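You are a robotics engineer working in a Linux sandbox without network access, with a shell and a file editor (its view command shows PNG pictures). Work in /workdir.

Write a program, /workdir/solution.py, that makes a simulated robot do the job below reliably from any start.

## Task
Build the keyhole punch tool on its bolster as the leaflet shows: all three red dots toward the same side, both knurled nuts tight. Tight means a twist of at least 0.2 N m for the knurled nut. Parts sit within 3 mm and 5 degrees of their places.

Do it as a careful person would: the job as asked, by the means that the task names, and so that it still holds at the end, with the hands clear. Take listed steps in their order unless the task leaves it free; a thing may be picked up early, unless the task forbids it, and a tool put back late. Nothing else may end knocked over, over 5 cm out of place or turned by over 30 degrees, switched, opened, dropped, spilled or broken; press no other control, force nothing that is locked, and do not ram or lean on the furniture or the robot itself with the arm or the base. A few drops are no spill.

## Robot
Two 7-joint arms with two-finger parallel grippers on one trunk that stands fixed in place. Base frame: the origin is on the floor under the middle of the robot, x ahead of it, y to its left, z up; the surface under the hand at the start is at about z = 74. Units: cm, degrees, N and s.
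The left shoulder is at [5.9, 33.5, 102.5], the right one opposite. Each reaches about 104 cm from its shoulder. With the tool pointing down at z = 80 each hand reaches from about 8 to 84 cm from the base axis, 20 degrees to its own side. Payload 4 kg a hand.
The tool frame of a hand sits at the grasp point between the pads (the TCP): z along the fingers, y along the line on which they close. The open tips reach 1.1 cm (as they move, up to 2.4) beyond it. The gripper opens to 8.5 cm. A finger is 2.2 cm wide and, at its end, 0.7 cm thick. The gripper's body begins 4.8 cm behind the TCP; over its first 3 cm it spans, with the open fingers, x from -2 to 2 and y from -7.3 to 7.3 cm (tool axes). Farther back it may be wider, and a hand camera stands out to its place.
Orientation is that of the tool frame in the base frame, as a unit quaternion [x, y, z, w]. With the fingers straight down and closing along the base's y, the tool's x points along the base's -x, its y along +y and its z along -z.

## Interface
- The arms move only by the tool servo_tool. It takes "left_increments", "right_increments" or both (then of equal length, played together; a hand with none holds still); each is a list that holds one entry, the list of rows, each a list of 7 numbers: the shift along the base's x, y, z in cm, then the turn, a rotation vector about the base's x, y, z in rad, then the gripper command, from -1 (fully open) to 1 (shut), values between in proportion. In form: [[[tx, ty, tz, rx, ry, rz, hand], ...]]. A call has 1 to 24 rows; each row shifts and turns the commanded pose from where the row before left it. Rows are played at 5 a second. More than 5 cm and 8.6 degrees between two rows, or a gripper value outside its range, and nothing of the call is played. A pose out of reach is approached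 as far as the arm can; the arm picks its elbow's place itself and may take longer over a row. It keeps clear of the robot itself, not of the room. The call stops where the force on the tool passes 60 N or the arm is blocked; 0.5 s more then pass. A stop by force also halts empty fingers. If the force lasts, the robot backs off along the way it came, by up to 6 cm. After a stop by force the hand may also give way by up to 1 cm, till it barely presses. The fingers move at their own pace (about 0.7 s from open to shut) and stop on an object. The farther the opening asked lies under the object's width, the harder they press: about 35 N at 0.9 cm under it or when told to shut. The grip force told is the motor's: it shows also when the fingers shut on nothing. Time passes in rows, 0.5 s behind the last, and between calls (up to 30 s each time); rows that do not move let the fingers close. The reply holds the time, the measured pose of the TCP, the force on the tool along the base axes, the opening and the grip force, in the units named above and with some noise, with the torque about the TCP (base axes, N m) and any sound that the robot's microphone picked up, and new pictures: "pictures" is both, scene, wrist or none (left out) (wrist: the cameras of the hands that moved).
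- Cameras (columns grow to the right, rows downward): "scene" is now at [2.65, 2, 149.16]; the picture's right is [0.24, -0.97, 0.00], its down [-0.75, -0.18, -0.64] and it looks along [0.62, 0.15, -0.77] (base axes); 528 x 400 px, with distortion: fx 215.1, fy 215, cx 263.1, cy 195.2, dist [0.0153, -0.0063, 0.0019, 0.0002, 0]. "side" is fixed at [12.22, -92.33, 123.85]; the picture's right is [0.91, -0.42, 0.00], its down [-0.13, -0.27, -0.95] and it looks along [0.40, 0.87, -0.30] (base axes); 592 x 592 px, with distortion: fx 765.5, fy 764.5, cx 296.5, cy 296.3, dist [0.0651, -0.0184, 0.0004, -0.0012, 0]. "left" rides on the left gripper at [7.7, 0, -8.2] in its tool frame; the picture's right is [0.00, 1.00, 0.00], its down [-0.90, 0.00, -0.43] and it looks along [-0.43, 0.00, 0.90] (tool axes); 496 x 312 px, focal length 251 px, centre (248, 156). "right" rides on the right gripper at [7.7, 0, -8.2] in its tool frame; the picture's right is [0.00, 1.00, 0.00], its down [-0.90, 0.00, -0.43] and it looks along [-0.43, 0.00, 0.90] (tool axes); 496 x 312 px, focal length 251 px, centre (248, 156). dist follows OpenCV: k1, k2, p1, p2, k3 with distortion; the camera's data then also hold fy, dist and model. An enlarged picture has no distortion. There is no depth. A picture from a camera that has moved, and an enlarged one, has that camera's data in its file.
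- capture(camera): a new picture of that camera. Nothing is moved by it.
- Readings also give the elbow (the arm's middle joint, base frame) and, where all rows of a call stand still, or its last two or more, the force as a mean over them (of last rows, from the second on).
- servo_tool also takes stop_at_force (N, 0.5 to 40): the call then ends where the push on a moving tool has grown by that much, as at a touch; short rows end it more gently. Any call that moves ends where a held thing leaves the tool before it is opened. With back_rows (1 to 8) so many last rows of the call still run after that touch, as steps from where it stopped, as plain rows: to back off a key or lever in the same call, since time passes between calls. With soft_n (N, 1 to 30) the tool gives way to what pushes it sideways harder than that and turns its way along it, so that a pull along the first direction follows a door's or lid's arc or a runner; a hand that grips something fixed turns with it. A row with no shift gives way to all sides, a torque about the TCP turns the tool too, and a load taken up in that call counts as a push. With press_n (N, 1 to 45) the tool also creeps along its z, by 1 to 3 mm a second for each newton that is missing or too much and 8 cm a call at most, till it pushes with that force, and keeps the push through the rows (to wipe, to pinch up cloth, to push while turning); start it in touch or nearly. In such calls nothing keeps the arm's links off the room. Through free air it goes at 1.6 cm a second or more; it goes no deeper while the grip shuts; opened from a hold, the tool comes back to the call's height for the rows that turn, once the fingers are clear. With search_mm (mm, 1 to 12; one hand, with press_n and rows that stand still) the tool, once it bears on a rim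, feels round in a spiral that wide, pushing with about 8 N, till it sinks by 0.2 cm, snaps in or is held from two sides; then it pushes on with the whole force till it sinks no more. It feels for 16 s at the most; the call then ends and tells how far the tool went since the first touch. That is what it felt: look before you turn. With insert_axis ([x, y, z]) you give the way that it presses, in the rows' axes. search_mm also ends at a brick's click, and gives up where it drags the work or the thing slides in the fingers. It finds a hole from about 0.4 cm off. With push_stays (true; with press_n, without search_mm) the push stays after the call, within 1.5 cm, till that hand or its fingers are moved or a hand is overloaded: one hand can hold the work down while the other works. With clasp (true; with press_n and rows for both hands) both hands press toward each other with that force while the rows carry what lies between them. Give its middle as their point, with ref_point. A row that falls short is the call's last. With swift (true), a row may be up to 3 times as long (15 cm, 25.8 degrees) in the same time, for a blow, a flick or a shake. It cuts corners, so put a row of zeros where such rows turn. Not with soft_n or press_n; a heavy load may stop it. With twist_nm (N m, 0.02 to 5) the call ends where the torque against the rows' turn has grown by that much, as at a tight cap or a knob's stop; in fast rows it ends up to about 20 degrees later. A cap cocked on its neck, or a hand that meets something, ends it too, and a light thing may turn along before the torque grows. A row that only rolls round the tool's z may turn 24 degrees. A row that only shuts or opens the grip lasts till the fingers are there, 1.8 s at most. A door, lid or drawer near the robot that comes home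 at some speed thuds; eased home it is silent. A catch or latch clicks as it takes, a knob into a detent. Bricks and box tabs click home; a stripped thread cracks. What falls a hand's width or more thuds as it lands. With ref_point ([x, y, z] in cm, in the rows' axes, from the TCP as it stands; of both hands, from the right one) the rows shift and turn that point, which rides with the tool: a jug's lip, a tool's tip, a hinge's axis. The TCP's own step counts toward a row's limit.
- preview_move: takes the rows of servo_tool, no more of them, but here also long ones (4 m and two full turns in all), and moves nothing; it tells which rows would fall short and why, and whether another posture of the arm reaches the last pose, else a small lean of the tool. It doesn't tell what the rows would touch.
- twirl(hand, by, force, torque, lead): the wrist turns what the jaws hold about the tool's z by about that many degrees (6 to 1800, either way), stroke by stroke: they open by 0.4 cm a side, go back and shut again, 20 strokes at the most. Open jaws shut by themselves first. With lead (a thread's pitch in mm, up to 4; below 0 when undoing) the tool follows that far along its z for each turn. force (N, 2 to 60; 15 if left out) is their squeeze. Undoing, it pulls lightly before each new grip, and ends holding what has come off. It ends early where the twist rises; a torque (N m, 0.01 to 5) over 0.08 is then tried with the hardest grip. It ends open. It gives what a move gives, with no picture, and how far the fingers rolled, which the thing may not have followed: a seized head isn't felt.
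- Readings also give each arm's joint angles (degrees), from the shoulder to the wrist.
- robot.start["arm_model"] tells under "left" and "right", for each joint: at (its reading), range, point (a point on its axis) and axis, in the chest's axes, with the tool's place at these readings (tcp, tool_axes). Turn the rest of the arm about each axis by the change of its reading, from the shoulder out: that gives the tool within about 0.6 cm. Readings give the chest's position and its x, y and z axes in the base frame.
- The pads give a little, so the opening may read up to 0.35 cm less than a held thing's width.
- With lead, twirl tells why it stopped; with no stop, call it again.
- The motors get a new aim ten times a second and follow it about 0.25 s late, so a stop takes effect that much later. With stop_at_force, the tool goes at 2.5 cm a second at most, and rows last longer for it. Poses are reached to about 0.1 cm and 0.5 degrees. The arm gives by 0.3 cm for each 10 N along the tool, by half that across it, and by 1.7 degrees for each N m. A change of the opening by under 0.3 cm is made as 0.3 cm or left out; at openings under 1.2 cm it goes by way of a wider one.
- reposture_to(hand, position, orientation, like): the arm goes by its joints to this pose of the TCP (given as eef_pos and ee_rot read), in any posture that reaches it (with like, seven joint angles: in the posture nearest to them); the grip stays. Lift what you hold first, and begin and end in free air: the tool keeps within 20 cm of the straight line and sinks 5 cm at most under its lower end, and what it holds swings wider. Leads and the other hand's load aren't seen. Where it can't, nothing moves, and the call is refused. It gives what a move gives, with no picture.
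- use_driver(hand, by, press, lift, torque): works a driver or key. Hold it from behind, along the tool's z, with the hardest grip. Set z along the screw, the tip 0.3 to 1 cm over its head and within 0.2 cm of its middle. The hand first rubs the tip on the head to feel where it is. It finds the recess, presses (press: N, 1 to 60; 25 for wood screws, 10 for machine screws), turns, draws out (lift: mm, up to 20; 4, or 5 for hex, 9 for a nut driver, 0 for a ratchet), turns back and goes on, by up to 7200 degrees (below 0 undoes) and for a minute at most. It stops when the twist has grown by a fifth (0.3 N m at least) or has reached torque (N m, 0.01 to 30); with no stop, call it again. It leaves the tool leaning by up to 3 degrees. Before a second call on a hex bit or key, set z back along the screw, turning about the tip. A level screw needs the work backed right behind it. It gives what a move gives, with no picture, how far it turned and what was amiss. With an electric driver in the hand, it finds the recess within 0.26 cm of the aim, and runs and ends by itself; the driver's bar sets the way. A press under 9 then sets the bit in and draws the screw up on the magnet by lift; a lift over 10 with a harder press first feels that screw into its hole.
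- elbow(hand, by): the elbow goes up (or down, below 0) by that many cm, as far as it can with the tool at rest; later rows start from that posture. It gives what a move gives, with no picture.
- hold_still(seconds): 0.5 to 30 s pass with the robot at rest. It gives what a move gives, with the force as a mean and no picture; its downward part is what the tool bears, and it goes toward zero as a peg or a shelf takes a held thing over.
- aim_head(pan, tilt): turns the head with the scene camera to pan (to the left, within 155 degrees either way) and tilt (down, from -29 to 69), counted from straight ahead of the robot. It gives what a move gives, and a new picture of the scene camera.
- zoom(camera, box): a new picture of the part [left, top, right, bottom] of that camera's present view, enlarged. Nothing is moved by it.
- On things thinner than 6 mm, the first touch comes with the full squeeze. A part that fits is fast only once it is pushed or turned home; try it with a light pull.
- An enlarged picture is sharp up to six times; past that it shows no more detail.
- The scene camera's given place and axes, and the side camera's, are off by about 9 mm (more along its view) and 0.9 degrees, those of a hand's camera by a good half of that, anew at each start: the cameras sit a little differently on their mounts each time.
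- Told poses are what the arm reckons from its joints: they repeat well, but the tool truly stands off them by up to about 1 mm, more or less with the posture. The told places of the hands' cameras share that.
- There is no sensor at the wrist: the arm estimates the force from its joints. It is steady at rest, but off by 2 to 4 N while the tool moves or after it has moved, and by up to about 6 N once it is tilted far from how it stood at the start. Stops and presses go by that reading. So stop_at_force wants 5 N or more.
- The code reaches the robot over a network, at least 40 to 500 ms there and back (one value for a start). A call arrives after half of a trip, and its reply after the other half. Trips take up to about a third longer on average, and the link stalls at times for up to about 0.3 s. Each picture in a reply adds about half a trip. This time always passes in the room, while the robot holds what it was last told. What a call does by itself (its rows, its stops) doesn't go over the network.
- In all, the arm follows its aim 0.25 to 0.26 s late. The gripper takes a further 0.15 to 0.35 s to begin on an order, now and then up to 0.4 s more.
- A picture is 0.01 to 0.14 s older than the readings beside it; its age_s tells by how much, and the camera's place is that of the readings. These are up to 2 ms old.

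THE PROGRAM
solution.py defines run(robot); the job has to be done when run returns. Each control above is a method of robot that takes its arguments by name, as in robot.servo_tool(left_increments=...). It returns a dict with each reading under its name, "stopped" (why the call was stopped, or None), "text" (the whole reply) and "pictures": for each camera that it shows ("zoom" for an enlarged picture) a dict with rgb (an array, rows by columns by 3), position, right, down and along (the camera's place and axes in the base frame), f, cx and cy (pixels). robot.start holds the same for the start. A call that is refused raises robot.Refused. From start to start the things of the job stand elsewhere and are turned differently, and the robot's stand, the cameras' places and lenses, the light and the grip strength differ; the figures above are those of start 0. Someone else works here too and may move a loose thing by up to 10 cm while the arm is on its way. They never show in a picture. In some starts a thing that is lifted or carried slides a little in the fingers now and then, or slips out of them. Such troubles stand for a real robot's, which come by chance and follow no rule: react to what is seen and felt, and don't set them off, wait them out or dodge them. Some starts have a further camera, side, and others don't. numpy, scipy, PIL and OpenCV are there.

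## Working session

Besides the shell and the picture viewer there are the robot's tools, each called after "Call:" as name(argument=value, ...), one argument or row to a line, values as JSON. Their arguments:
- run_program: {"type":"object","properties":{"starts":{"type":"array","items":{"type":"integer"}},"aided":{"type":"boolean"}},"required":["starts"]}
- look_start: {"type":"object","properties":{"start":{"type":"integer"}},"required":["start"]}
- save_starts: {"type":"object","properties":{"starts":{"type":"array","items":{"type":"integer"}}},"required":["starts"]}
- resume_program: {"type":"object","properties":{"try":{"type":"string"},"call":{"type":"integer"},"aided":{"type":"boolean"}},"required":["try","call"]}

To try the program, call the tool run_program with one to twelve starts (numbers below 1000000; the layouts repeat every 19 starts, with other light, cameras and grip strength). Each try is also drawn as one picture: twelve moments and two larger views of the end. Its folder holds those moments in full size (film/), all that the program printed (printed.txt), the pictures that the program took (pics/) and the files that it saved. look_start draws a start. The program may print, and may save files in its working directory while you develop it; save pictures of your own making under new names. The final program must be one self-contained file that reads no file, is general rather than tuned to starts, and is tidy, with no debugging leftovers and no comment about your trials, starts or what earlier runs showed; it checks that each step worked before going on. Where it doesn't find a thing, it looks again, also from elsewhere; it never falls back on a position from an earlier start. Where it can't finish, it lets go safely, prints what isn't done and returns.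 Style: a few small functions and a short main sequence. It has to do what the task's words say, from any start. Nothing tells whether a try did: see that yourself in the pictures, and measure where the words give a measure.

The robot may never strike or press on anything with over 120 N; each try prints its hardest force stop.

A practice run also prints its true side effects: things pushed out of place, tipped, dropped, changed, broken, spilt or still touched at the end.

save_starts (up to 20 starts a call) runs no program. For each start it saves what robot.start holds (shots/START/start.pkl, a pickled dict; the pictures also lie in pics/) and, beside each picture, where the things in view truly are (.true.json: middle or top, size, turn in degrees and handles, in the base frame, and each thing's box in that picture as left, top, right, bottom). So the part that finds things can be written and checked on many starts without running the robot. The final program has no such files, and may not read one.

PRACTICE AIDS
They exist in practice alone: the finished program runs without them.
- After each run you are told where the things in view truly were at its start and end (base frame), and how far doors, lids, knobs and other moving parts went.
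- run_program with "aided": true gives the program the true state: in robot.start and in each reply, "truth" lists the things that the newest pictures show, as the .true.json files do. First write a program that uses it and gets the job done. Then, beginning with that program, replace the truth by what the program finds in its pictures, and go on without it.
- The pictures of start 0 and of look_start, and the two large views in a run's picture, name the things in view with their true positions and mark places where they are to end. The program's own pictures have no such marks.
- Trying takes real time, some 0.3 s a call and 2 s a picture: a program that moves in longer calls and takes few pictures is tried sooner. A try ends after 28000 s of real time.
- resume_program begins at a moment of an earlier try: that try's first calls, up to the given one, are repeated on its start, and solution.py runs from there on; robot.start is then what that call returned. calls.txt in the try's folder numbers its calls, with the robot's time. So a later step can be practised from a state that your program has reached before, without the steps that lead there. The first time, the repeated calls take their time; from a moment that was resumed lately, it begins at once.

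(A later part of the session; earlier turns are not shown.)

Call:
resume_program(
  try="020_start42",
  call=413,
  aided=false,
)

```text
start 42: the program ran to its end; ended at 1409 s after 85 calls; force stops 0; side effects: none; picture: runs/024_start42/film.png
truly, at the start (base frame, cm): keyhole die middle [54.9, -20.6, 77.9], turned -97.0 degrees; keyhole punch middle [83.8, -14.2, 76.5], turned -116.0 degrees; stripper plate middle [47.0, 33.0, 74.4], turned 121.0 degrees; punch plate middle [61.8, 32.7, 75.9], turned 105.0 degrees; shank plate middle [75.9, 44.7, 75.9], turned -97.0 degrees; guide pillar middle [70.5, -10.8, 79.0], turned -97.0 degrees; round die middle [56.2, -9.1, 77.9], turned -97.0 degrees; stock guide middle [73.6, 28.6, 74.5], turned 144.0 degrees; die spring middle [63.4, -9.9, 78.3], turned -97.0 degrees; round punch middle [42.8, -2.4, 76.5], turned -18.0 degrees; guide pillar middle [69.9, -16.5, 79.0], turned -97.0 degrees; round die middle [55.6, -14.8, 77.9], turned -97.0 degrees; stock guide middle [70.5, 9.2, 74.5], turned -45.0 degrees; die spring middle [62.7, -15.7, 78.3], turned -97.0 degrees; round punch middle [38.7, -12.7, 76.5], turned 119.0 degrees; knurled nut middle [54.2, -26.4, 77.4], turned -97.0 degrees
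truly, at the end (base frame, cm): keyhole punch middle [58.0, 9.5, 80.9], turned -91.0 degrees; stripper plate middle [58.0, 9.6, 78.3], turned 90.0 degrees; punch plate middle [58.0, 9.5, 83.6], turned 89.0 degrees; shank plate middle [58.0, 9.6, 85.3], turned 89.0 degrees; guide pillar middle [58.1, 17.7, 79.1], turned -79.0 degrees; stock guide middle [58.0, 14.7, 77.3], turned 90.0 degrees; die spring middle [58.2, 17.7, 80.2], turned -74.0 degrees; guide pillar middle [58.0, 1.3, 79.1], turned -79.0 degrees; stock guide middle [58.0, 4.3, 77.3], turned -90.0 degrees; die spring middle [57.9, 1.3, 80.2], turned -93.0 degrees; knurled nut middle [57.9, 4.3, 84.9], turned -32.0 degrees; knurled nut middle [58.1, 14.7, 84.8], turned 12.0 degrees; leaflet middle [91.3, 12.3, 87.3], turned -94.0 degrees; board of tool parts middle [62.4, -18.6, 75.4], turned -97.0 degrees; bolt crank middle [54.5, -35.0, 74.8], turned -90.0 degrees; shoot bolt middle [60.7, -42.0, 75.9], turned 0.0 degrees
```

```bash
cd /workdir; grep ^X runs/024_start42/log.txt | cut -c1-200
```

```text
X [58.02 14.86 86.89] [ 0.96 -0.27  0.  ]
X grip2.3 2.48 4.2 0.3:0.13/-3.4 0.6:0.44/-3.7 0.9:0.73/-4.0 1.2:1.08/-4.3
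X grip2.3 2.48 3.8 -0.3:-0.09/3.3 -0.6:-0.41/3.5 -0.9:-0.71/3.3 -1.2:-1.01/3.6
X grip2.15 2.48 19.5 0.3:0.06/-5.9 0.6:0.36/-6.6 0.9:0.51/-8.9 1.2:0.68/-11.8 1.5:1.00/-12.0
X grip2.15 2.52 20.1 -0.3:-0.08/3.4 -0.6:-0.19/6.7 -0.9:-0.36/10.0 -1.2:-0.57/11.0 -1.5:-0.89/11.0 -1.8:-1.14/11.2
X grip0 2.48 20.8 0.3:-0.04/-10.4 0.6:0.15/-12.8 0.9:0.37/-13.3 1.2:0.72/-13.0 1.5:0.94/-12.8 1.8:1.17/-13.8
X grip0 2.52 20.7 -0.3:-0.00/5.9 -0.6:-0.09/9.9 -0.9:-0.33/11.1 -1.2:-0.53/11.9 -1.5:-0.85/12.5 -1.8:-1.13/12.6
X press 1.28 0.0 0.3:0.13/-8.4/z15 0.6:0.24/-10.6/z15 0.9:0.64/-9.1/z14 1.2:0.89/-9.4/z14 1.5:1.22/-10.8/z14
X press 1.33 0.0 -0.3:0.03/1.0/z12 -0.6:-0.05/4.4/z10 -0.9:-0.36/6.8/z10 -1.2:-0.62/7.0/z11 -1.5:-0.88/7.3/z10 -1.8:-1.24/6.9/z11
```

```bash
cd /workdir && ls && wc -l src/*.py && cat build.sh
```

```text
all_truth.txt
build.sh
ctx.sh
dev
ed.py
ev.sh
exp_head.py
hs.py
lib.py
m1.pkl
m1.py
m2.pkl
m2.py
m3.py
m4.py
m5.py
meas.py
mont.py
mosaic.py
n1.py
pics
prev.npy
q.py
r1.py
r1.sh
runs
s1.py
s2.py
s3.py
s4.py
s5.py
s6.py
s7.py
s8.py
s9.py
shots
showlog.sh
solution.py
src
src_017
src_020
src_v1
start0
t1.py
t2.py
t3.py
t4.py
t5.py
t6.py
t7.py
t8.py
t9.py
vw.py
  183 src/a_geom.py
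  192 src/b_parts.py
  244 src/c_vision.py
  170 src/d_arm.py
  161 src/e_plan.py
  200 src/f_survey.py
  131 src/g_search.py
  373 src/h_steps.py
 1654 total
#!/bin/bash
# build.sh [dev files...]
cd /workdir; cat src/*.py "$@" > solution.py; python3 -c "import ast;ast.parse(open('solution.py').read())"
```

```bash
cd /workdir && cat src/a_*.py src/b_*.py src/c_*.py
```

```text
"""Builds the keyhole punch tool on its bolster, step by step as the leaflet shows.

Lengths are in cm and angles in degrees. A pose is a 4x4 matrix in the base frame. Parts are found
by laying the edges of their models over the pictures, on the bench and again in the fingers.
"""
import itertools
import re
from collections import Counter
from contextlib import suppress
from dataclasses import dataclass, replace
from functools import cached_property, lru_cache, partial
from operator import itemgetter

import cv2
import numpy as np
from scipy import fft, ndimage
from scipy.optimize import least_squares
from scipy.spatial.transform import Rotation

# ---------------------------------------------------------------- poses

X, Y, Z = np.eye(3)
FIRST = itemgetter(0)


def shift(x=0.0, y=0.0, z=0.0):
    pose = np.eye(4)
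    pose[:3, 3] = x, y, z
    return pose


def turn(axis, degrees):
    pose = np.eye(4)
    pose[:3, :3] = cv2.Rodrigues(np.radians(degrees) * np.asarray(axis, float))[0]
    return pose


def frame(axes, origin):
    pose = shift(*origin)
    pose[:3, :3] = axes
    return pose


def nudge(step):
    """The pose for a small step: a shift and a rotation vector."""
    return shift(*step[:3]) @ turn(step[3:], 1)


def inverse(pose):
    return frame(pose[:3, :3].T, -pose[:3, :3].T @ pose[:3, 3])


def apply(pose, points):
    return np.asarray(points) @ pose[:3, :3].T + pose[:3, 3]


def above(pose, height):
    return shift(z=height) @ pose


def upright(pose):
    return pose[2, 2] > 0.75


def length(vectors):
    return np.linalg.norm(vectors, axis=-1)


def unit(vectors):
    return vectors / np.maximum(length(vectors), 1e-9)[..., None]


def rotation_between(a, b):
    return Rotation.from_matrix(b[:3, :3] @ a[:3, :3].T).as_rotvec(degrees=True)


def bearing(vector):
    return np.degrees(np.arctan2(vector[1], vector[0]))


def wrapped(degrees):
    return (degrees + 180) % 360 - 180


# ---------------------------------------------------------------- shapes


def segment(a, b, gap):
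    """Rows of a point and a direction along a straight edge."""
    a, b = np.asarray(a, float), np.asarray(b, float)
    count = max(1, int(length(b - a) / gap))
    points = a + (np.arange(count)[:, None] + 0.5) / count * (b - a)
    return np.hstack([points, np.tile(unit(b - a), (count, 1))])


def slab(start, way, low, high):
    """Where rays enter and leave the space between two parallel planes."""
    way = np.where(abs(way) < 1e-9, 1e-9, way)
    a, b = (low - start) / way, (high - start) / way
    return np.minimum(a, b), np.maximum(a, b)


@dataclass
class Box:
    """An upright block; without height it is a rectangle drawn on a face."""
    dx: float
    dy: float
    z0: float
    z1: float
    x: float = 0.0
    y: float = 0.0

    def edges(self, eye, gap):
        corners = [(self.x + i * self.dx / 2, self.y + j * self.dy / 2)
                   for i, j in ((-1, -1), (1, -1), (1, 1), (-1, 1))]
        lines = [((*corners[i - 1], z), (*corners[i], z)) for i in range(4) for z in sorted({self.z0, self.z1})]
        lines += [((*c, self.z0), (*c, self.z1)) for c in corners if self.z1 > self.z0]
        return np.vstack([segment(a, b, gap) for a, b in lines])

    def crossing(self, start, way, grow):
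        half = np.array([self.dx, self.dy]) / 2 + grow
        enter, leave = slab(start[:, :2] - (self.x, self.y), way[:, :2], -half, half)
        return enter.max(1), leave.min(1)

    def side_gap(self, points):
        over = abs(points[..., :2] - (self.x, self.y)) - (self.dx / 2, self.dy / 2)
        return length(np.maximum(over, 0)) + np.minimum(over.max(-1), 0)


@dataclass
class Rod:
    """An upright cylinder; without height it is a circle drawn on a face."""
    diameter: float
    z0: float
    z1: float
    x: float = 0.0
    y: float = 0.0

    def edges(self, eye, gap):
        radius, middle = self.diameter / 2, np.array([self.x, self.y, 0])
        angle = np.linspace(0, 2 * np.pi, max(10, int(np.pi * self.diameter / gap)), endpoint=False)
        out = np.stack([np.cos(angle), np.sin(angle), 0 * angle], 1)
        rows = [np.hstack([middle + radius * out + z * Z, np.cross(Z, out)]) for z in sorted({self.z0, self.z1})]
        toward = (eye - middle) * (1, 1, 0)
        if self.z1 > self.z0 and length(toward) > 1.2 * radius:
            for sign in (-1, 1):
                spread = sign * np.degrees(np.arccos(radius / length(toward)))
                foot = middle + radius * apply(turn(Z, spread), unit(toward))
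                rows.append(segment(foot + self.z0 * Z, foot + self.z1 * Z, gap))
        return np.vstack(rows)

    def crossing(self, start, way, grow):
        start, way = start[:, :2] - (self.x, self.y), way[:, :2]
        a, b = np.maximum((way ** 2).sum(1), 1e-9), (start * way).sum(1)
        square = b * b - a * ((start ** 2).sum(1) - (self.diameter / 2 + grow) ** 2)
        root = np.sign(square) * np.sqrt(abs(square))
        return (-b - root) / a, (-b + root) / a

    def side_gap(self, points):
        return length(points[..., :2] - (self.x, self.y)) - self.diameter / 2


def hidden(points, eye, solids, pose, grow):
    """Which points lie behind or in the solids, as seen from the eye."""
    start = apply(inverse(pose), points)
    way = apply(inverse(pose), eye) - start
    behind = np.zeros(len(points), bool)
    for solid in solids:
        enter, leave = solid.crossing(start, way, grow)
        low, high = slab(start[:, 2], way[:, 2], solid.z0 - grow, solid.z1 + grow)
        behind |= np.maximum(np.maximum(enter, low), 0) < np.minimum(np.minimum(leave, high), 1)
    return behind


def gap_to(points, solids, pose):
    """How far each point is from the solids; below zero inside."""
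    local = apply(inverse(pose), points)
    gaps = []
    for solid in solids:
        side, rise = solid.side_gap(local), np.maximum(solid.z0 - local[..., 2], local[..., 2] - solid.z1)
        gaps.append(np.hypot(np.maximum(side, 0), np.maximum(rise, 0)) + np.minimum(np.maximum(side, rise), 0))
    return np.min(gaps, 0)


# ---------------------------------------------------------------- the kit

BENCH = 74.0
BOTH = (-1, 1)
ROUND = 0


def circles(diameter, z, xs=(0,), ys=(0,)):
    return [Rod(diameter, z, z, x, y) for x in xs for y in ys]


def ends(*shapes):
    """The outlines that the shapes leave on a lower and an upper face."""
    return [replace(shape, z0=z, z1=z) for shape in shapes for z in (shape.z0, shape.z1)]


def pair(offset):
    return -offset, offset


def bores(diameter, depth, offset):
    return [Rod(diameter, 0, depth, x) for x in pair(offset)]


@dataclass(eq=False)
class Kind:
    """The model of a part, with its origin in the middle of its foot."""
    name: str
    solids: list
    marks: list
    face: float          # height of the top face by which it is recognised
    period: int          # the turn after which it looks the same again
    colour: str = "grey"
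    dot: float = 0.0     # y of its red dot
    tumbles: tuple = ()  # the angles by which it may come to rest tipped over

    @cached_property
    def height(self):
        return max(shape.z1 for shape in self.solids + self.marks)

    @cached_property
    def hull(self):
        return np.vstack([solid.edges(100 * X, 0.7)[:, :3] for solid in self.solids])

    @cached_property
    def radius(self):
        return length(self.hull[:, :2]).max()

    @property
    def middle(self):
        return self.height / 2 * Z

    @property
    def size(self):
        """How far it may reach out from its middle, however it lies."""
        return max(self.radius, self.height / 2)


@dataclass(eq=False)
class Thing:
    kind: Kind
    pose: np.ndarray
    seat: "Seat" = None  # once it is fitted

    @property
    def place(self):
        return self.pose[:3, 3]


PINS = [Rod(0.6, 2.8, 3.58, x, y) for x in pair(5.2) for y in pair(2.8)]
BOLSTER = Kind("bolster", [Box(22, 11, 0, 2.8)] + PINS,
               [Box(2.63, 3.43, 2.8, 2.8)] + circles(2.22, 2.8, pair(3.2)) + circles(1.6, 2.8, pair(8.2))
               + circles(1.0, 2.8, ys=[-4.2]), 2.8, 360, dot=-4.2)
TRAY = Kind("tray", [Box(23.2, 21.6, 0, 2.8)],
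            [Box(1.5, 2.3, 2.8, 2.8, 2.9, 7.2)] + circles(1.08, 2.8, [8.7], [0, 7.2])
            + circles(1.68, 2.8, [-8.7, -2.9], [7.2]), 2.8, 360)
LEAFLET = Kind("leaflet", [Box(42.4, 30.3, -12, 0.3, 0, 15.15)], [], 0.3, 360)
LEAFLET_SLOPE = 60
KEY_DIE = Kind("keyhole die", [Box(2.6, 3.4, 0.15, 2.2)],
               circles(0.56, 2.2, ys=[-1.3]) + [Box(2.3, 3.1, 0, 0)]
               + ends(Rod(0.7, 0, 2.2, 0, 0.3), Box(0.35, 0.84, 0, 2.2, 0, -0.42)), 2.2, 360, dot=-1.3, tumbles=(90, 180))
ROUND_DIE = Kind("round die", [Rod(2.18, 0.15, 2.18)], ends(Rod(0.64, 0, 2.2)) + circles(1.88, 0),
                 2.2, ROUND, tumbles=(90, 180))
GUIDE = Kind("stock guide", [Box(1.2, 8, 0, 1.1)], ends(*(Rod(0.64, 0, 1.1, 0, y) for y in pair(2.8))),
             1.1, 180, "brass", tumbles=(90,))
PILLAR = Kind("guide pillar", [Rod(1.6, 0.3, 9.1)], ends(Rod(1.2, 0, 9.4)), 9.4, ROUND, tumbles=(90,))
STRIPPER = Kind("stripper plate", [Box(20, 5.2, 0, 0.8)],
                ends(Box(0.97, 1.96, 0, 0.8), *bores(1.64, 0.8, 8.2), *bores(0.74, 0.8, 3.2)), 0.8, 180, tumbles=(90,))
SPRING = Kind("die spring", [Rod(2.79, 0.06, 2.96)], ends(Rod(1.74, 0, 3)), 3, ROUND, "blue", tumbles=(90,))
PUNCH_PLATE = Kind("punch plate", [Box(20, 4.4, 0, 0.9)] + [Rod(0.6, 0.9, 3.75, x) for x in pair(5.2)],
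                   ends(Box(1.42, 2.22, 0, 0.9), *bores(1.64, 0.9, 8.2), *bores(1.0, 0.9, 3.2))
                   + circles(0.4, 3.9, pair(5.2)), 0.9, 180, tumbles=(90, 123))
KEY_PUNCH = Kind("keyhole punch", [Box(1.97, 2.76, 4.23, 4.97), Box(1.4, 2.2, 2, 4.23), Rod(0.66, 0, 2, 0, 0.3),
                                   Box(0.3, 0.9, 0, 2, 0, -0.37)], circles(0.72, 5, ys=[-0.9]),
                 5, 360, dot=-0.9, tumbles=(83,))
ROUND_PUNCH = Kind("round punch", [Rod(1.42, 4.1, 4.98), Rod(1, 1.96, 4.1), Rod(0.6, 0, 1.96)], [],
                   5, ROUND, tumbles=(84,))
SHANK_PLATE = Kind("shank plate", [Box(12.8, 4.4, 0, 0.8), Rod(2.46, 0.8, 3.67)],
                   ends(*bores(0.7, 0.8, 5.2)) + circles(2.24, 3.8), 0.8, 180, tumbles=(90, 109, 180))
NUT = Kind("knurled nut", [Rod(2.44, 0.3, 1.28), Rod(1.4, 0, 0.3)], ends(Rod(0.7, 0, 1.3)), 1.3, ROUND, tumbles=(90, 180))
PLATES = STRIPPER, PUNCH_PLATE, SHANK_PLATE


@dataclass
class Hold:
    """Where the fingers take a part: its width there, and a frame between their tips with y on their closing line."""
    width: float
    tips: np.ndarray


def hold(width, z, yaw=0, y=0):
    return Hold(width, shift(0, y, z) @ turn(Z, yaw))


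HOLDS = {
    KEY_DIE: [hold(3.4, 1.5), hold(2.6, 1.5, 90)],
    ROUND_DIE: [hold(2.2, 1.5)],
    GUIDE: [hold(1.2, 0.2, 90, y) for y in pair(2.6)] + [hold(8.0, 0.2)],
    PILLAR: [hold(1.6, 6.8)],
    STRIPPER: [hold(5.2, 0.15)],
    SPRING: [hold(2.8, 1.0)],
    PUNCH_PLATE: [hold(4.4, 0.15)],
    KEY_PUNCH: [hold(2.8, 4.28), hold(2.0, 4.28, 90)],
    ROUND_PUNCH: [hold(1.5, 4.28)],
    SHANK_PLATE: [hold(4.4, 0.15)] + [hold(2.46, 1.8, yaw) for yaw in range(0, 180, 45)],
    NUT: [hold(2.46, 0.35)],
}


def holds(kind, pose):
    """The ways to take the part as it rests: a plate on edge by its faces, other tumbled parts across a level axis."""
    if upright(pose):
        return HOLDS[kind]
    size, steepest = [*np.ptp(kind.hull, axis=0)[:2], kind.height], np.argmax(abs(pose[2, :3]))
    up, found = np.eye(3)[steepest] * np.sign(pose[2, steepest]), []
    if kind in PLATES and steepest == 1:
        tips = kind.face / 2 * Z + (size[1] / 2 - 0.8) * up
        return [Hold(kind.face, frame(np.transpose([np.cross(Z, up), Z, up]), tips))]
    for index, across in enumerate((X, Y, Z)):
        near_top = max(HOLDS[kind][0].tips[2, 3] + 0.37, min(1.7, kind.height))
        tips = (kind.height / 2 if 2 in (index, steepest) else near_top) * Z - (size[steepest] / 2 - 0.22) * up
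        if index != steepest and size[index] < 8.1:
            found.append(Hold(size[index], frame(np.transpose([np.cross(across, up), across, up]), tips)))
    return found


def spare_holds(kind, ways):
    """The holds, and the same holds farther along a long part."""
    moved = [replace(way, tips=way.tips @ shift(along)) for way in ways for along in (-7, -5, -2.5, 2.5, 5, 7)]
    return ways + [way for way in moved
                   if all(gap_to(apply(way.tips, [(-0.7, 0, 0.5), (0.7, 0, 0.5)]), kind.solids[:1], np.eye(4)) < 0)]


def both_ways(kind, pose):
    """The pose and, for a part with a red dot, the same turned round."""
    return [pose, pose @ turn(Z, 180)] if kind.dot else [pose]


def turned_over(kind, pose, axis, degrees):
    """The part turned about an axis of its own through its middle."""
    return pose @ shift(*kind.middle) @ turn(axis, degrees) @ shift(*-kind.middle)


def resting(kind, pose, spot):
    """The part turned as in pose, lying with its middle over the spot."""
    middle, lowest = apply(pose, kind.middle), apply(pose, np.vstack([kind.hull, [0, 0, 0]]))[:, 2].min()
    return shift(*(spot - np.r_[middle[:2], lowest])) @ pose


def tipped(kind, angles):
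    """The part tipped by these angles onto each of its different sides."""
    return [turn(Y, angle) @ turn(Z, side) for angle in angles
            for side in (range(0, 360, 90) if kind.dot and 0 < angle < 180 else [90 * (kind in PLATES)])]


@dataclass(eq=False)
class Seat:
    """A part's place on the bolster, and how far it slides into or over others to get there."""
    kind: Kind
    x: float
    z: float
    depth: float


THREAD, PITCH = 0.45, 0.1
STEPS = [Seat(kind, x, z, depth) for kind, xs, z, depth in (
    (KEY_DIE, [0], 1.4, 1.4), (ROUND_DIE, pair(3.2), 1.4, 1.4), (GUIDE, pair(5.2), 2.8, 0.92),
    (PILLAR, pair(8.2), 0.4, 2.4), (STRIPPER, [0], 3.9, 5.9), (SPRING, pair(8.2), 4.7, 5.1),
    (PUNCH_PLATE, [0], 7.7, 2.1), (KEY_PUNCH, [0], 4.4, 4.2), (ROUND_PUNCH, pair(3.2), 4.4, 4.2),
    (SHANK_PLATE, [0], 9.4, 2.2), (NUT, pair(5.2), 10.2 + THREAD, 1.4 - THREAD)) for x in xs]
TRAY_HOLES = {PILLAR: [(-8.7, 7.2), (-2.9, 7.2)], KEY_PUNCH: [(2.9, 7.2)], ROUND_PUNCH: [(8.7, 0), (8.7, 7.2)]}

# ---------------------------------------------------------------- seeing

LEVEL = (1, 1, 0.05, 0.2, 0.2, 5)  # how far a guess may be off, in shift and turn, for a part that rests level
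ASKEW = (1, 1, 1, 12, 12, 12)      # the same for a part that may lean on something
FAIR, SURE = 0.38, 0.55            # the shares of its edges at which a part seems to be there, and surely is


def slopes(image, blur):
    smooth = cv2.GaussianBlur(image, (0, 0), blur)
    return cv2.Sobel(smooth, cv2.CV_32F, 1, 0, scale=1 / 8), cv2.Sobel(smooth, cv2.CV_32F, 0, 1, scale=1 / 8)


def sample(image, pixels):
    return cv2.remap(image, pixels.astype(np.float32), None, cv2.INTER_LINEAR, borderMode=cv2.BORDER_REPLICATE)


class View:
    """A picture with its camera's pose, as told and as corrected, and what may stand in its way."""

    def __init__(self, picture, told, error, blinds=(), shrink=1):
        self.told, self.pose, self.blinds = told, told @ error, list(blinds)
        image = picture["rgb"].astype(np.float32) / 255
        image = cv2.resize(image, None, fx=1 / shrink, fy=1 / shrink, interpolation=cv2.INTER_AREA)
        self.focal, self.centre = picture["f"] / shrink, np.array([picture["cx"], picture["cy"]]) / shrink - 0.5
        self.lab = cv2.cvtColor(image, cv2.COLOR_RGB2Lab) * np.float32([1, 1.5, 1.5])
        self.size = np.array(self.lab.shape[1::-1])
        self.slopes = slopes(self.lab, 0.9)
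        self.grain = max(0.12, np.percentile(np.hypot(*map(length, self.slopes)), 30))
        self.explained = np.zeros(self.lab.shape[:2], np.uint8)  # where edges are known to belong to other things

    @property
    def eye(self):
        return self.pose[:3, 3]

    def project(self, points, camera=None):
        local = apply(inverse(self.pose if camera is None else camera), points)
        return local[..., :2] / np.maximum(local[..., 2:], 1e-3) * self.focal + self.centre

    def margin(self, pixels):
        return np.minimum(pixels, self.size - 1 - pixels).min(-1)

    def scale(self, point):
        """Pixels per cm at this point."""
        return self.focal / max(1.0, apply(inverse(self.pose), point)[2])

    def sees(self, points, others=()):
        seen = self.margin(self.project(points)) > 3
        for thing in self.blinds + list(others):
            seen[seen] = ~hidden(points[seen], self.eye, thing.kind.solids, thing.pose, 0.04)
        return seen

    def colours(self, points):
        return sample(self.lab, self.project(points)[None])[0] / (1, 1.5, 1.5)


def outline(kind, pose, eye, gap):
    """The model's edges that face the eye, in the model's frame."""
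    local = apply(inverse(pose), eye)
    edges = np.vstack([shape.edges(local, gap) for shape in kind.solids + kind.marks])
    return edges[~hidden(edges[:, :3], local, kind.solids, np.eye(4), -0.01)]


def explain(view, things):
    """Marks the edges of these things in the view, so that they are not taken for those of another."""
    for thing in things:
        points = apply(thing.pose, outline(thing.kind, thing.pose, view.eye, 0.08)[:, :3])
        for point in points[view.sees(points, [other for other in things if other is not thing])]:
            cv2.circle(view.explained, np.rint(view.project(point)).astype(int), int(1.5 + 0.08 * view.scale(point)), 1, -1)


def edge_map(views, centre, cells, cell):
    """The edges seen on a level plane, as complex numbers at twice their normal's angle."""
    steps = (np.arange(cells) - cells // 2) * cell
    grid = centre + np.stack([*np.meshgrid(steps, steps), np.zeros((cells, cells))], -1)
    edges, best = np.zeros((cells, cells), np.complex64), np.full((cells, cells), 2.0)
    for view in views:
        pixels = view.project(grid)
        margin = view.margin(pixels)
        if not (margin > best).any():
            continue
        span = max(1.0, view.scale(centre) * cell)
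        gx, gy = slopes(sample(cv2.GaussianBlur(view.lab, (0, 0), 0.4 * span), pixels), 0.9)
        slope = (gx + 1j * gy) * (sample(view.explained, pixels) == 0)[..., None]
        value = (slope ** 2).sum(-1) / ((abs(slope) ** 2).sum(-1) + (2.5 * view.grain) ** 2)
        edges[margin > best] = value[margin > best]
        best = np.maximum(best, margin)
    return edges


def scan(views, kind, pose, radius, turns, cell, count=1):
    """The likeliest poses of a part that is shifted by up to radius and turned by up to turns from pose."""
    eye = views[0].eye
    middle = apply(pose, kind.middle)
    level = np.median(apply(pose, [kind.face * Z] if upright(pose) else outline(kind, pose, eye, cell)[:, :3])[:, 2])
    centre = np.array([*middle[:2], level])
    band = 1.5 * cell * (eye[2] - level) / radius
    cells = cv2.getOptimalDFTSize(int(2 * (radius + kind.radius + min(band, kind.height) + 0.5) / cell)
                                  + int((not upright(pose)) * kind.height / cell))
    spectrum = fft.fft2(edge_map(views, centre, cells, cell))
    period = kind.period if abs(pose[2, 2]) > 0.9 else 360
    turns = min(turns, period / 2)
    extent = length((apply(pose, kind.hull) - centre)[:, :2]).max()
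    half = int(np.radians(turns) * extent / cell / 2 + 0.5)
    poses = [shift(*centre) @ turn(Z, angle) @ shift(*-centre) @ pose
             for angle in np.arange(-half, half + 1) * turns / (half + 0.5)]
    best, which = np.full((cells, cells), -1.0, np.float32), np.zeros((cells, cells), int)
    for index, turned in enumerate(poses):
        edges = outline(kind, turned, eye, cell)
        edges = edges[abs(apply(turned, edges[:, :3])[:, 2] - level) < band]
        rays = apply(turned, [edges[:, :3], edges[:, :3] + 0.01 * edges[:, 3:]]) - eye
        spots, ahead = ((eye + rays * (level - eye[2]) / rays[..., 2:] - centre) / cell) @ [1, 1j, 0]
        stencil = np.zeros((cells, cells), np.complex64)
        np.add.at(stencil, (np.rint(spots.imag).astype(int) % cells, np.rint(spots.real).astype(int) % cells),
                  -np.exp(2j * np.angle(ahead - spots)) / max(1, len(spots)))
        match = fft.ifft2(spectrum * fft.fft2(stencil).conj()).real
        which[match > best] = index
        best = np.maximum(best, match)
    rows, columns = np.nonzero(best == ndimage.maximum_filter(best, 7))
    offsets = (np.stack([columns, rows], 1) - cells // 2) * cell
    order = [i for i in np.argsort(-best[rows, columns]) if abs(offsets[i]).max() <= radius]
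    return [shift(*offsets[i]) @ poses[which[rows[i], columns[i]]] for i in order[:count]]


class Trace:
    """The edges of a picture that lie within reach (pixels) of each visible point of a model's outline."""

    def __init__(self, view, camera, kind, pose, others, reach):
        self.view = view
        pose = view.pose @ inverse(camera) @ pose
        edges = outline(kind, pose, view.eye, max(3 / view.scale(pose[:3, 3]), kind.radius / 50))
        self.in_frame = (view.margin(view.project(apply(pose, edges[:, :3]))) > 0).sum()
        edges = edges[view.sees(apply(pose, edges[:, :3]), others)]
        columns, rows = np.rint(view.project(apply(pose, edges[:, :3]))).astype(int).T
        edges = edges[view.explained[rows, columns] == 0]
        self.points = edges[:, :3]
        self.pixels = view.project(apply(pose, self.points))
        along = unit(view.project(apply(pose, self.points + 0.01 * edges[:, 3:])) - self.pixels)
        self.normals = along[:, ::-1] * (1, -1)
        steps = np.arange(-reach - 1.0, reach + 2.0)
        strength = np.zeros((len(edges), len(steps)))
        if len(edges):
            gx, gy = (sample(g, self.pixels[:, None] + steps[:, None] * self.normals[:, None]) for g in view.slopes)
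            across, lengthwise = (length(gx * d[:, :1, None] + gy * d[:, 1:, None]) for d in (self.normals, along))
            strength = np.sqrt(np.maximum(across ** 2 - 2 * lengthwise ** 2, 0)) / view.grain
        a, b, c = strength[:, :-2], strength[:, 1:-1], strength[:, 2:]
        self.offsets = steps[1:-1] + np.clip(0.5 * (a - c) / np.minimum(a - 2 * b + c, -1e-6), -0.5, 0.5)
        self.strength = b * ((b >= a) & (b > c))

    def moved(self, camera, pose):
        return ((self.view.project(apply(pose, self.points), camera) - self.pixels) * self.normals).sum(1)


def fit(sights, spread, reaches=(6, 3), others=(), least=0.0):
    """Finds the step, expected within spread, for which the models of sights(step) lie best on the pictures.

    sights gives (view, camera pose, kind, pose) for each. Also returns the share of the visible edges that
    were found, which is cut down if less than the share least of them is visible.
    """
    spread = np.asarray(spread, float)
    step, found = np.zeros(len(spread)), 0.0
    for reach in reaches:
        traces = [Trace(*sight, others, reach) for sight in sights(step)]
        offsets, strength = (np.vstack([getattr(t, name) for t in traces]) for name in ("offsets", "strength"))
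        if len(offsets) < 12:
            return step, 0.0
        effect = np.array([np.concatenate([t.moved(s[1], s[3]) for t, s in zip(traces, sights(step + probe))])
                           for probe in 1e-4 * np.eye(len(step))]).T / 1e-4
        change, rows = np.zeros(len(step)), np.arange(len(offsets))
        trust = strength ** 2 / (strength ** 2 + 6)
        worth = np.concatenate([np.full(len(t.points), 15 / max(30, len(t.points))) for t in traces])
        for slack in np.geomspace(0.8 * reach, 1.2, 8):
            closeness = 1 / (1 + ((offsets - (effect @ change)[:, None]) / slack) ** 2)
            chosen = rows, np.argmax(trust * strength ** 0.3 * closeness, 1)
            weight = (trust * closeness ** 2)[chosen] * worth
            normal = effect.T @ (effect * weight[:, None]) + np.diag(spread ** -2)
            change = np.linalg.solve(normal, effect.T @ (weight * offsets[chosen]) - step / spread ** 2)
        step = step + change
        found = (trust * closeness)[chosen].sum() / max(len(offsets), least * sum(t.in_frame for t in traces))
    return step, found


def refine(views, kind, pose, spread, reaches=(6, 3), others=(), pivot=None):
    """Fits one part's pose. spread gives the likely shifts and turns in the frame pivot."""
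    pivot = shift(*apply(pose, kind.middle)) if pivot is None else pivot
    rest = inverse(pivot) @ pose
    step, found = fit(lambda s: [(v, v.pose, kind, pivot @ nudge(s) @ rest) for v in views],
                      spread, reaches, others, 0.3)
    return pivot @ nudge(step) @ rest, found


def colour_at(views, points, others=()):
    """The typical colour (L, a, b) of those points that are in sight, or None."""
    shown = [(view, points[view.sees(points, others)]) for view in views]
    colours = [view.colours(seen) for view, seen in shown if len(seen)]
    return np.median(np.vstack(colours), 0) if colours else None


def dot_agrees(views, kind, pose, others=()):
    """From 0 to 1, how well the red dot agrees with the pose: it has to be redder than the place opposite."""
    spot = np.array([[0, 0, 0], [0.1, 0, 0], [-0.1, 0, 0], [0, 0.1, 0], [0, -0.1, 0]])
    facing = [view for view in views if unit(apply(inverse(pose), view.eye) - kind.face * Z)[2] > 0.15]
    here, there = (colour_at(facing, apply(pose, spot + (0, y, kind.face)), others) for y in (kind.dot, -kind.dot))
    if here is None:
        return 0.3 if there is not None and there[1] > 12 else 0.9
    return np.interp(here[1] - (0 if there is None else there[1]), [-10, 3, 12], [0.3, 0.45, 1])


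def colour_fits(views, kind, pose, others):
    hull = apply(pose, kind.hull)
    top = hull[abs(hull[:, 2] - apply(pose, kind.face * Z)[2]) < 0.4] if upright(pose) else hull
    colour = colour_at(views, top + 0.3 * (top.mean(0) - top), others)
    low, high = {"grey": (-20, 8.5), "brass": (14, 99), "blue": (-99, -8)}[kind.colour]
    return colour is not None and low < colour[2] < high


def amid_wood(views, kind, pose, others):
    ring = Rod(2 * (kind.radius if upright(pose) else kind.size) + 1, 0, 0).edges(Z, 0.3)[:, :3]
    foot = np.r_[apply(pose, kind.middle)[:2], apply(pose, kind.hull)[:, 2].min()]
    colour = colour_at(views, foot + ring, [*others, Thing(kind, pose)])
    return colour is None or colour[2] > 4


def rough_matches(views, kind, rest, radius, window=20.0):
    """Poses within radius of the pose rest in which the part might be, sought window by window."""
    cell = max(np.clip(0.08 * np.sqrt(kind.radius), 0.1, 0.3), 0.9 / views[0].scale(rest[:3, 3]))
    count = int(np.ceil(radius / window))
    window, poses = radius / count, []
    for x, y in itertools.product(np.linspace(window - radius, radius - window, count), repeat=2):
        top = apply(shift(x, y) @ rest, kind.face * Z)
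        near = [view for view in views if view.margin(view.project(top)) > -0.8 * window * view.scale(top)]
        if near:
            poses += scan(near, kind, shift(x, y) @ rest, window + 0.1, 180, cell, 3 + int(window / kind.radius / 5))
    return [way for pose in poses for way in both_ways(kind, pose)] if upright(rest) else poses


def judge(views, kind, pose, others, reaches=(5, 3), spread=LEVEL):
    """Fits a part that rests near pose. Returns its pose and, from 0 to 1, how well its edges and its dot agree."""
    pose, share = refine(views, kind, pose, spread, reaches, others)
    return pose, share * (dot_agrees(views, kind, pose, others) if kind.dot else 1)


def best_of(matches):
    return max(matches, key=lambda match: match[1])
```

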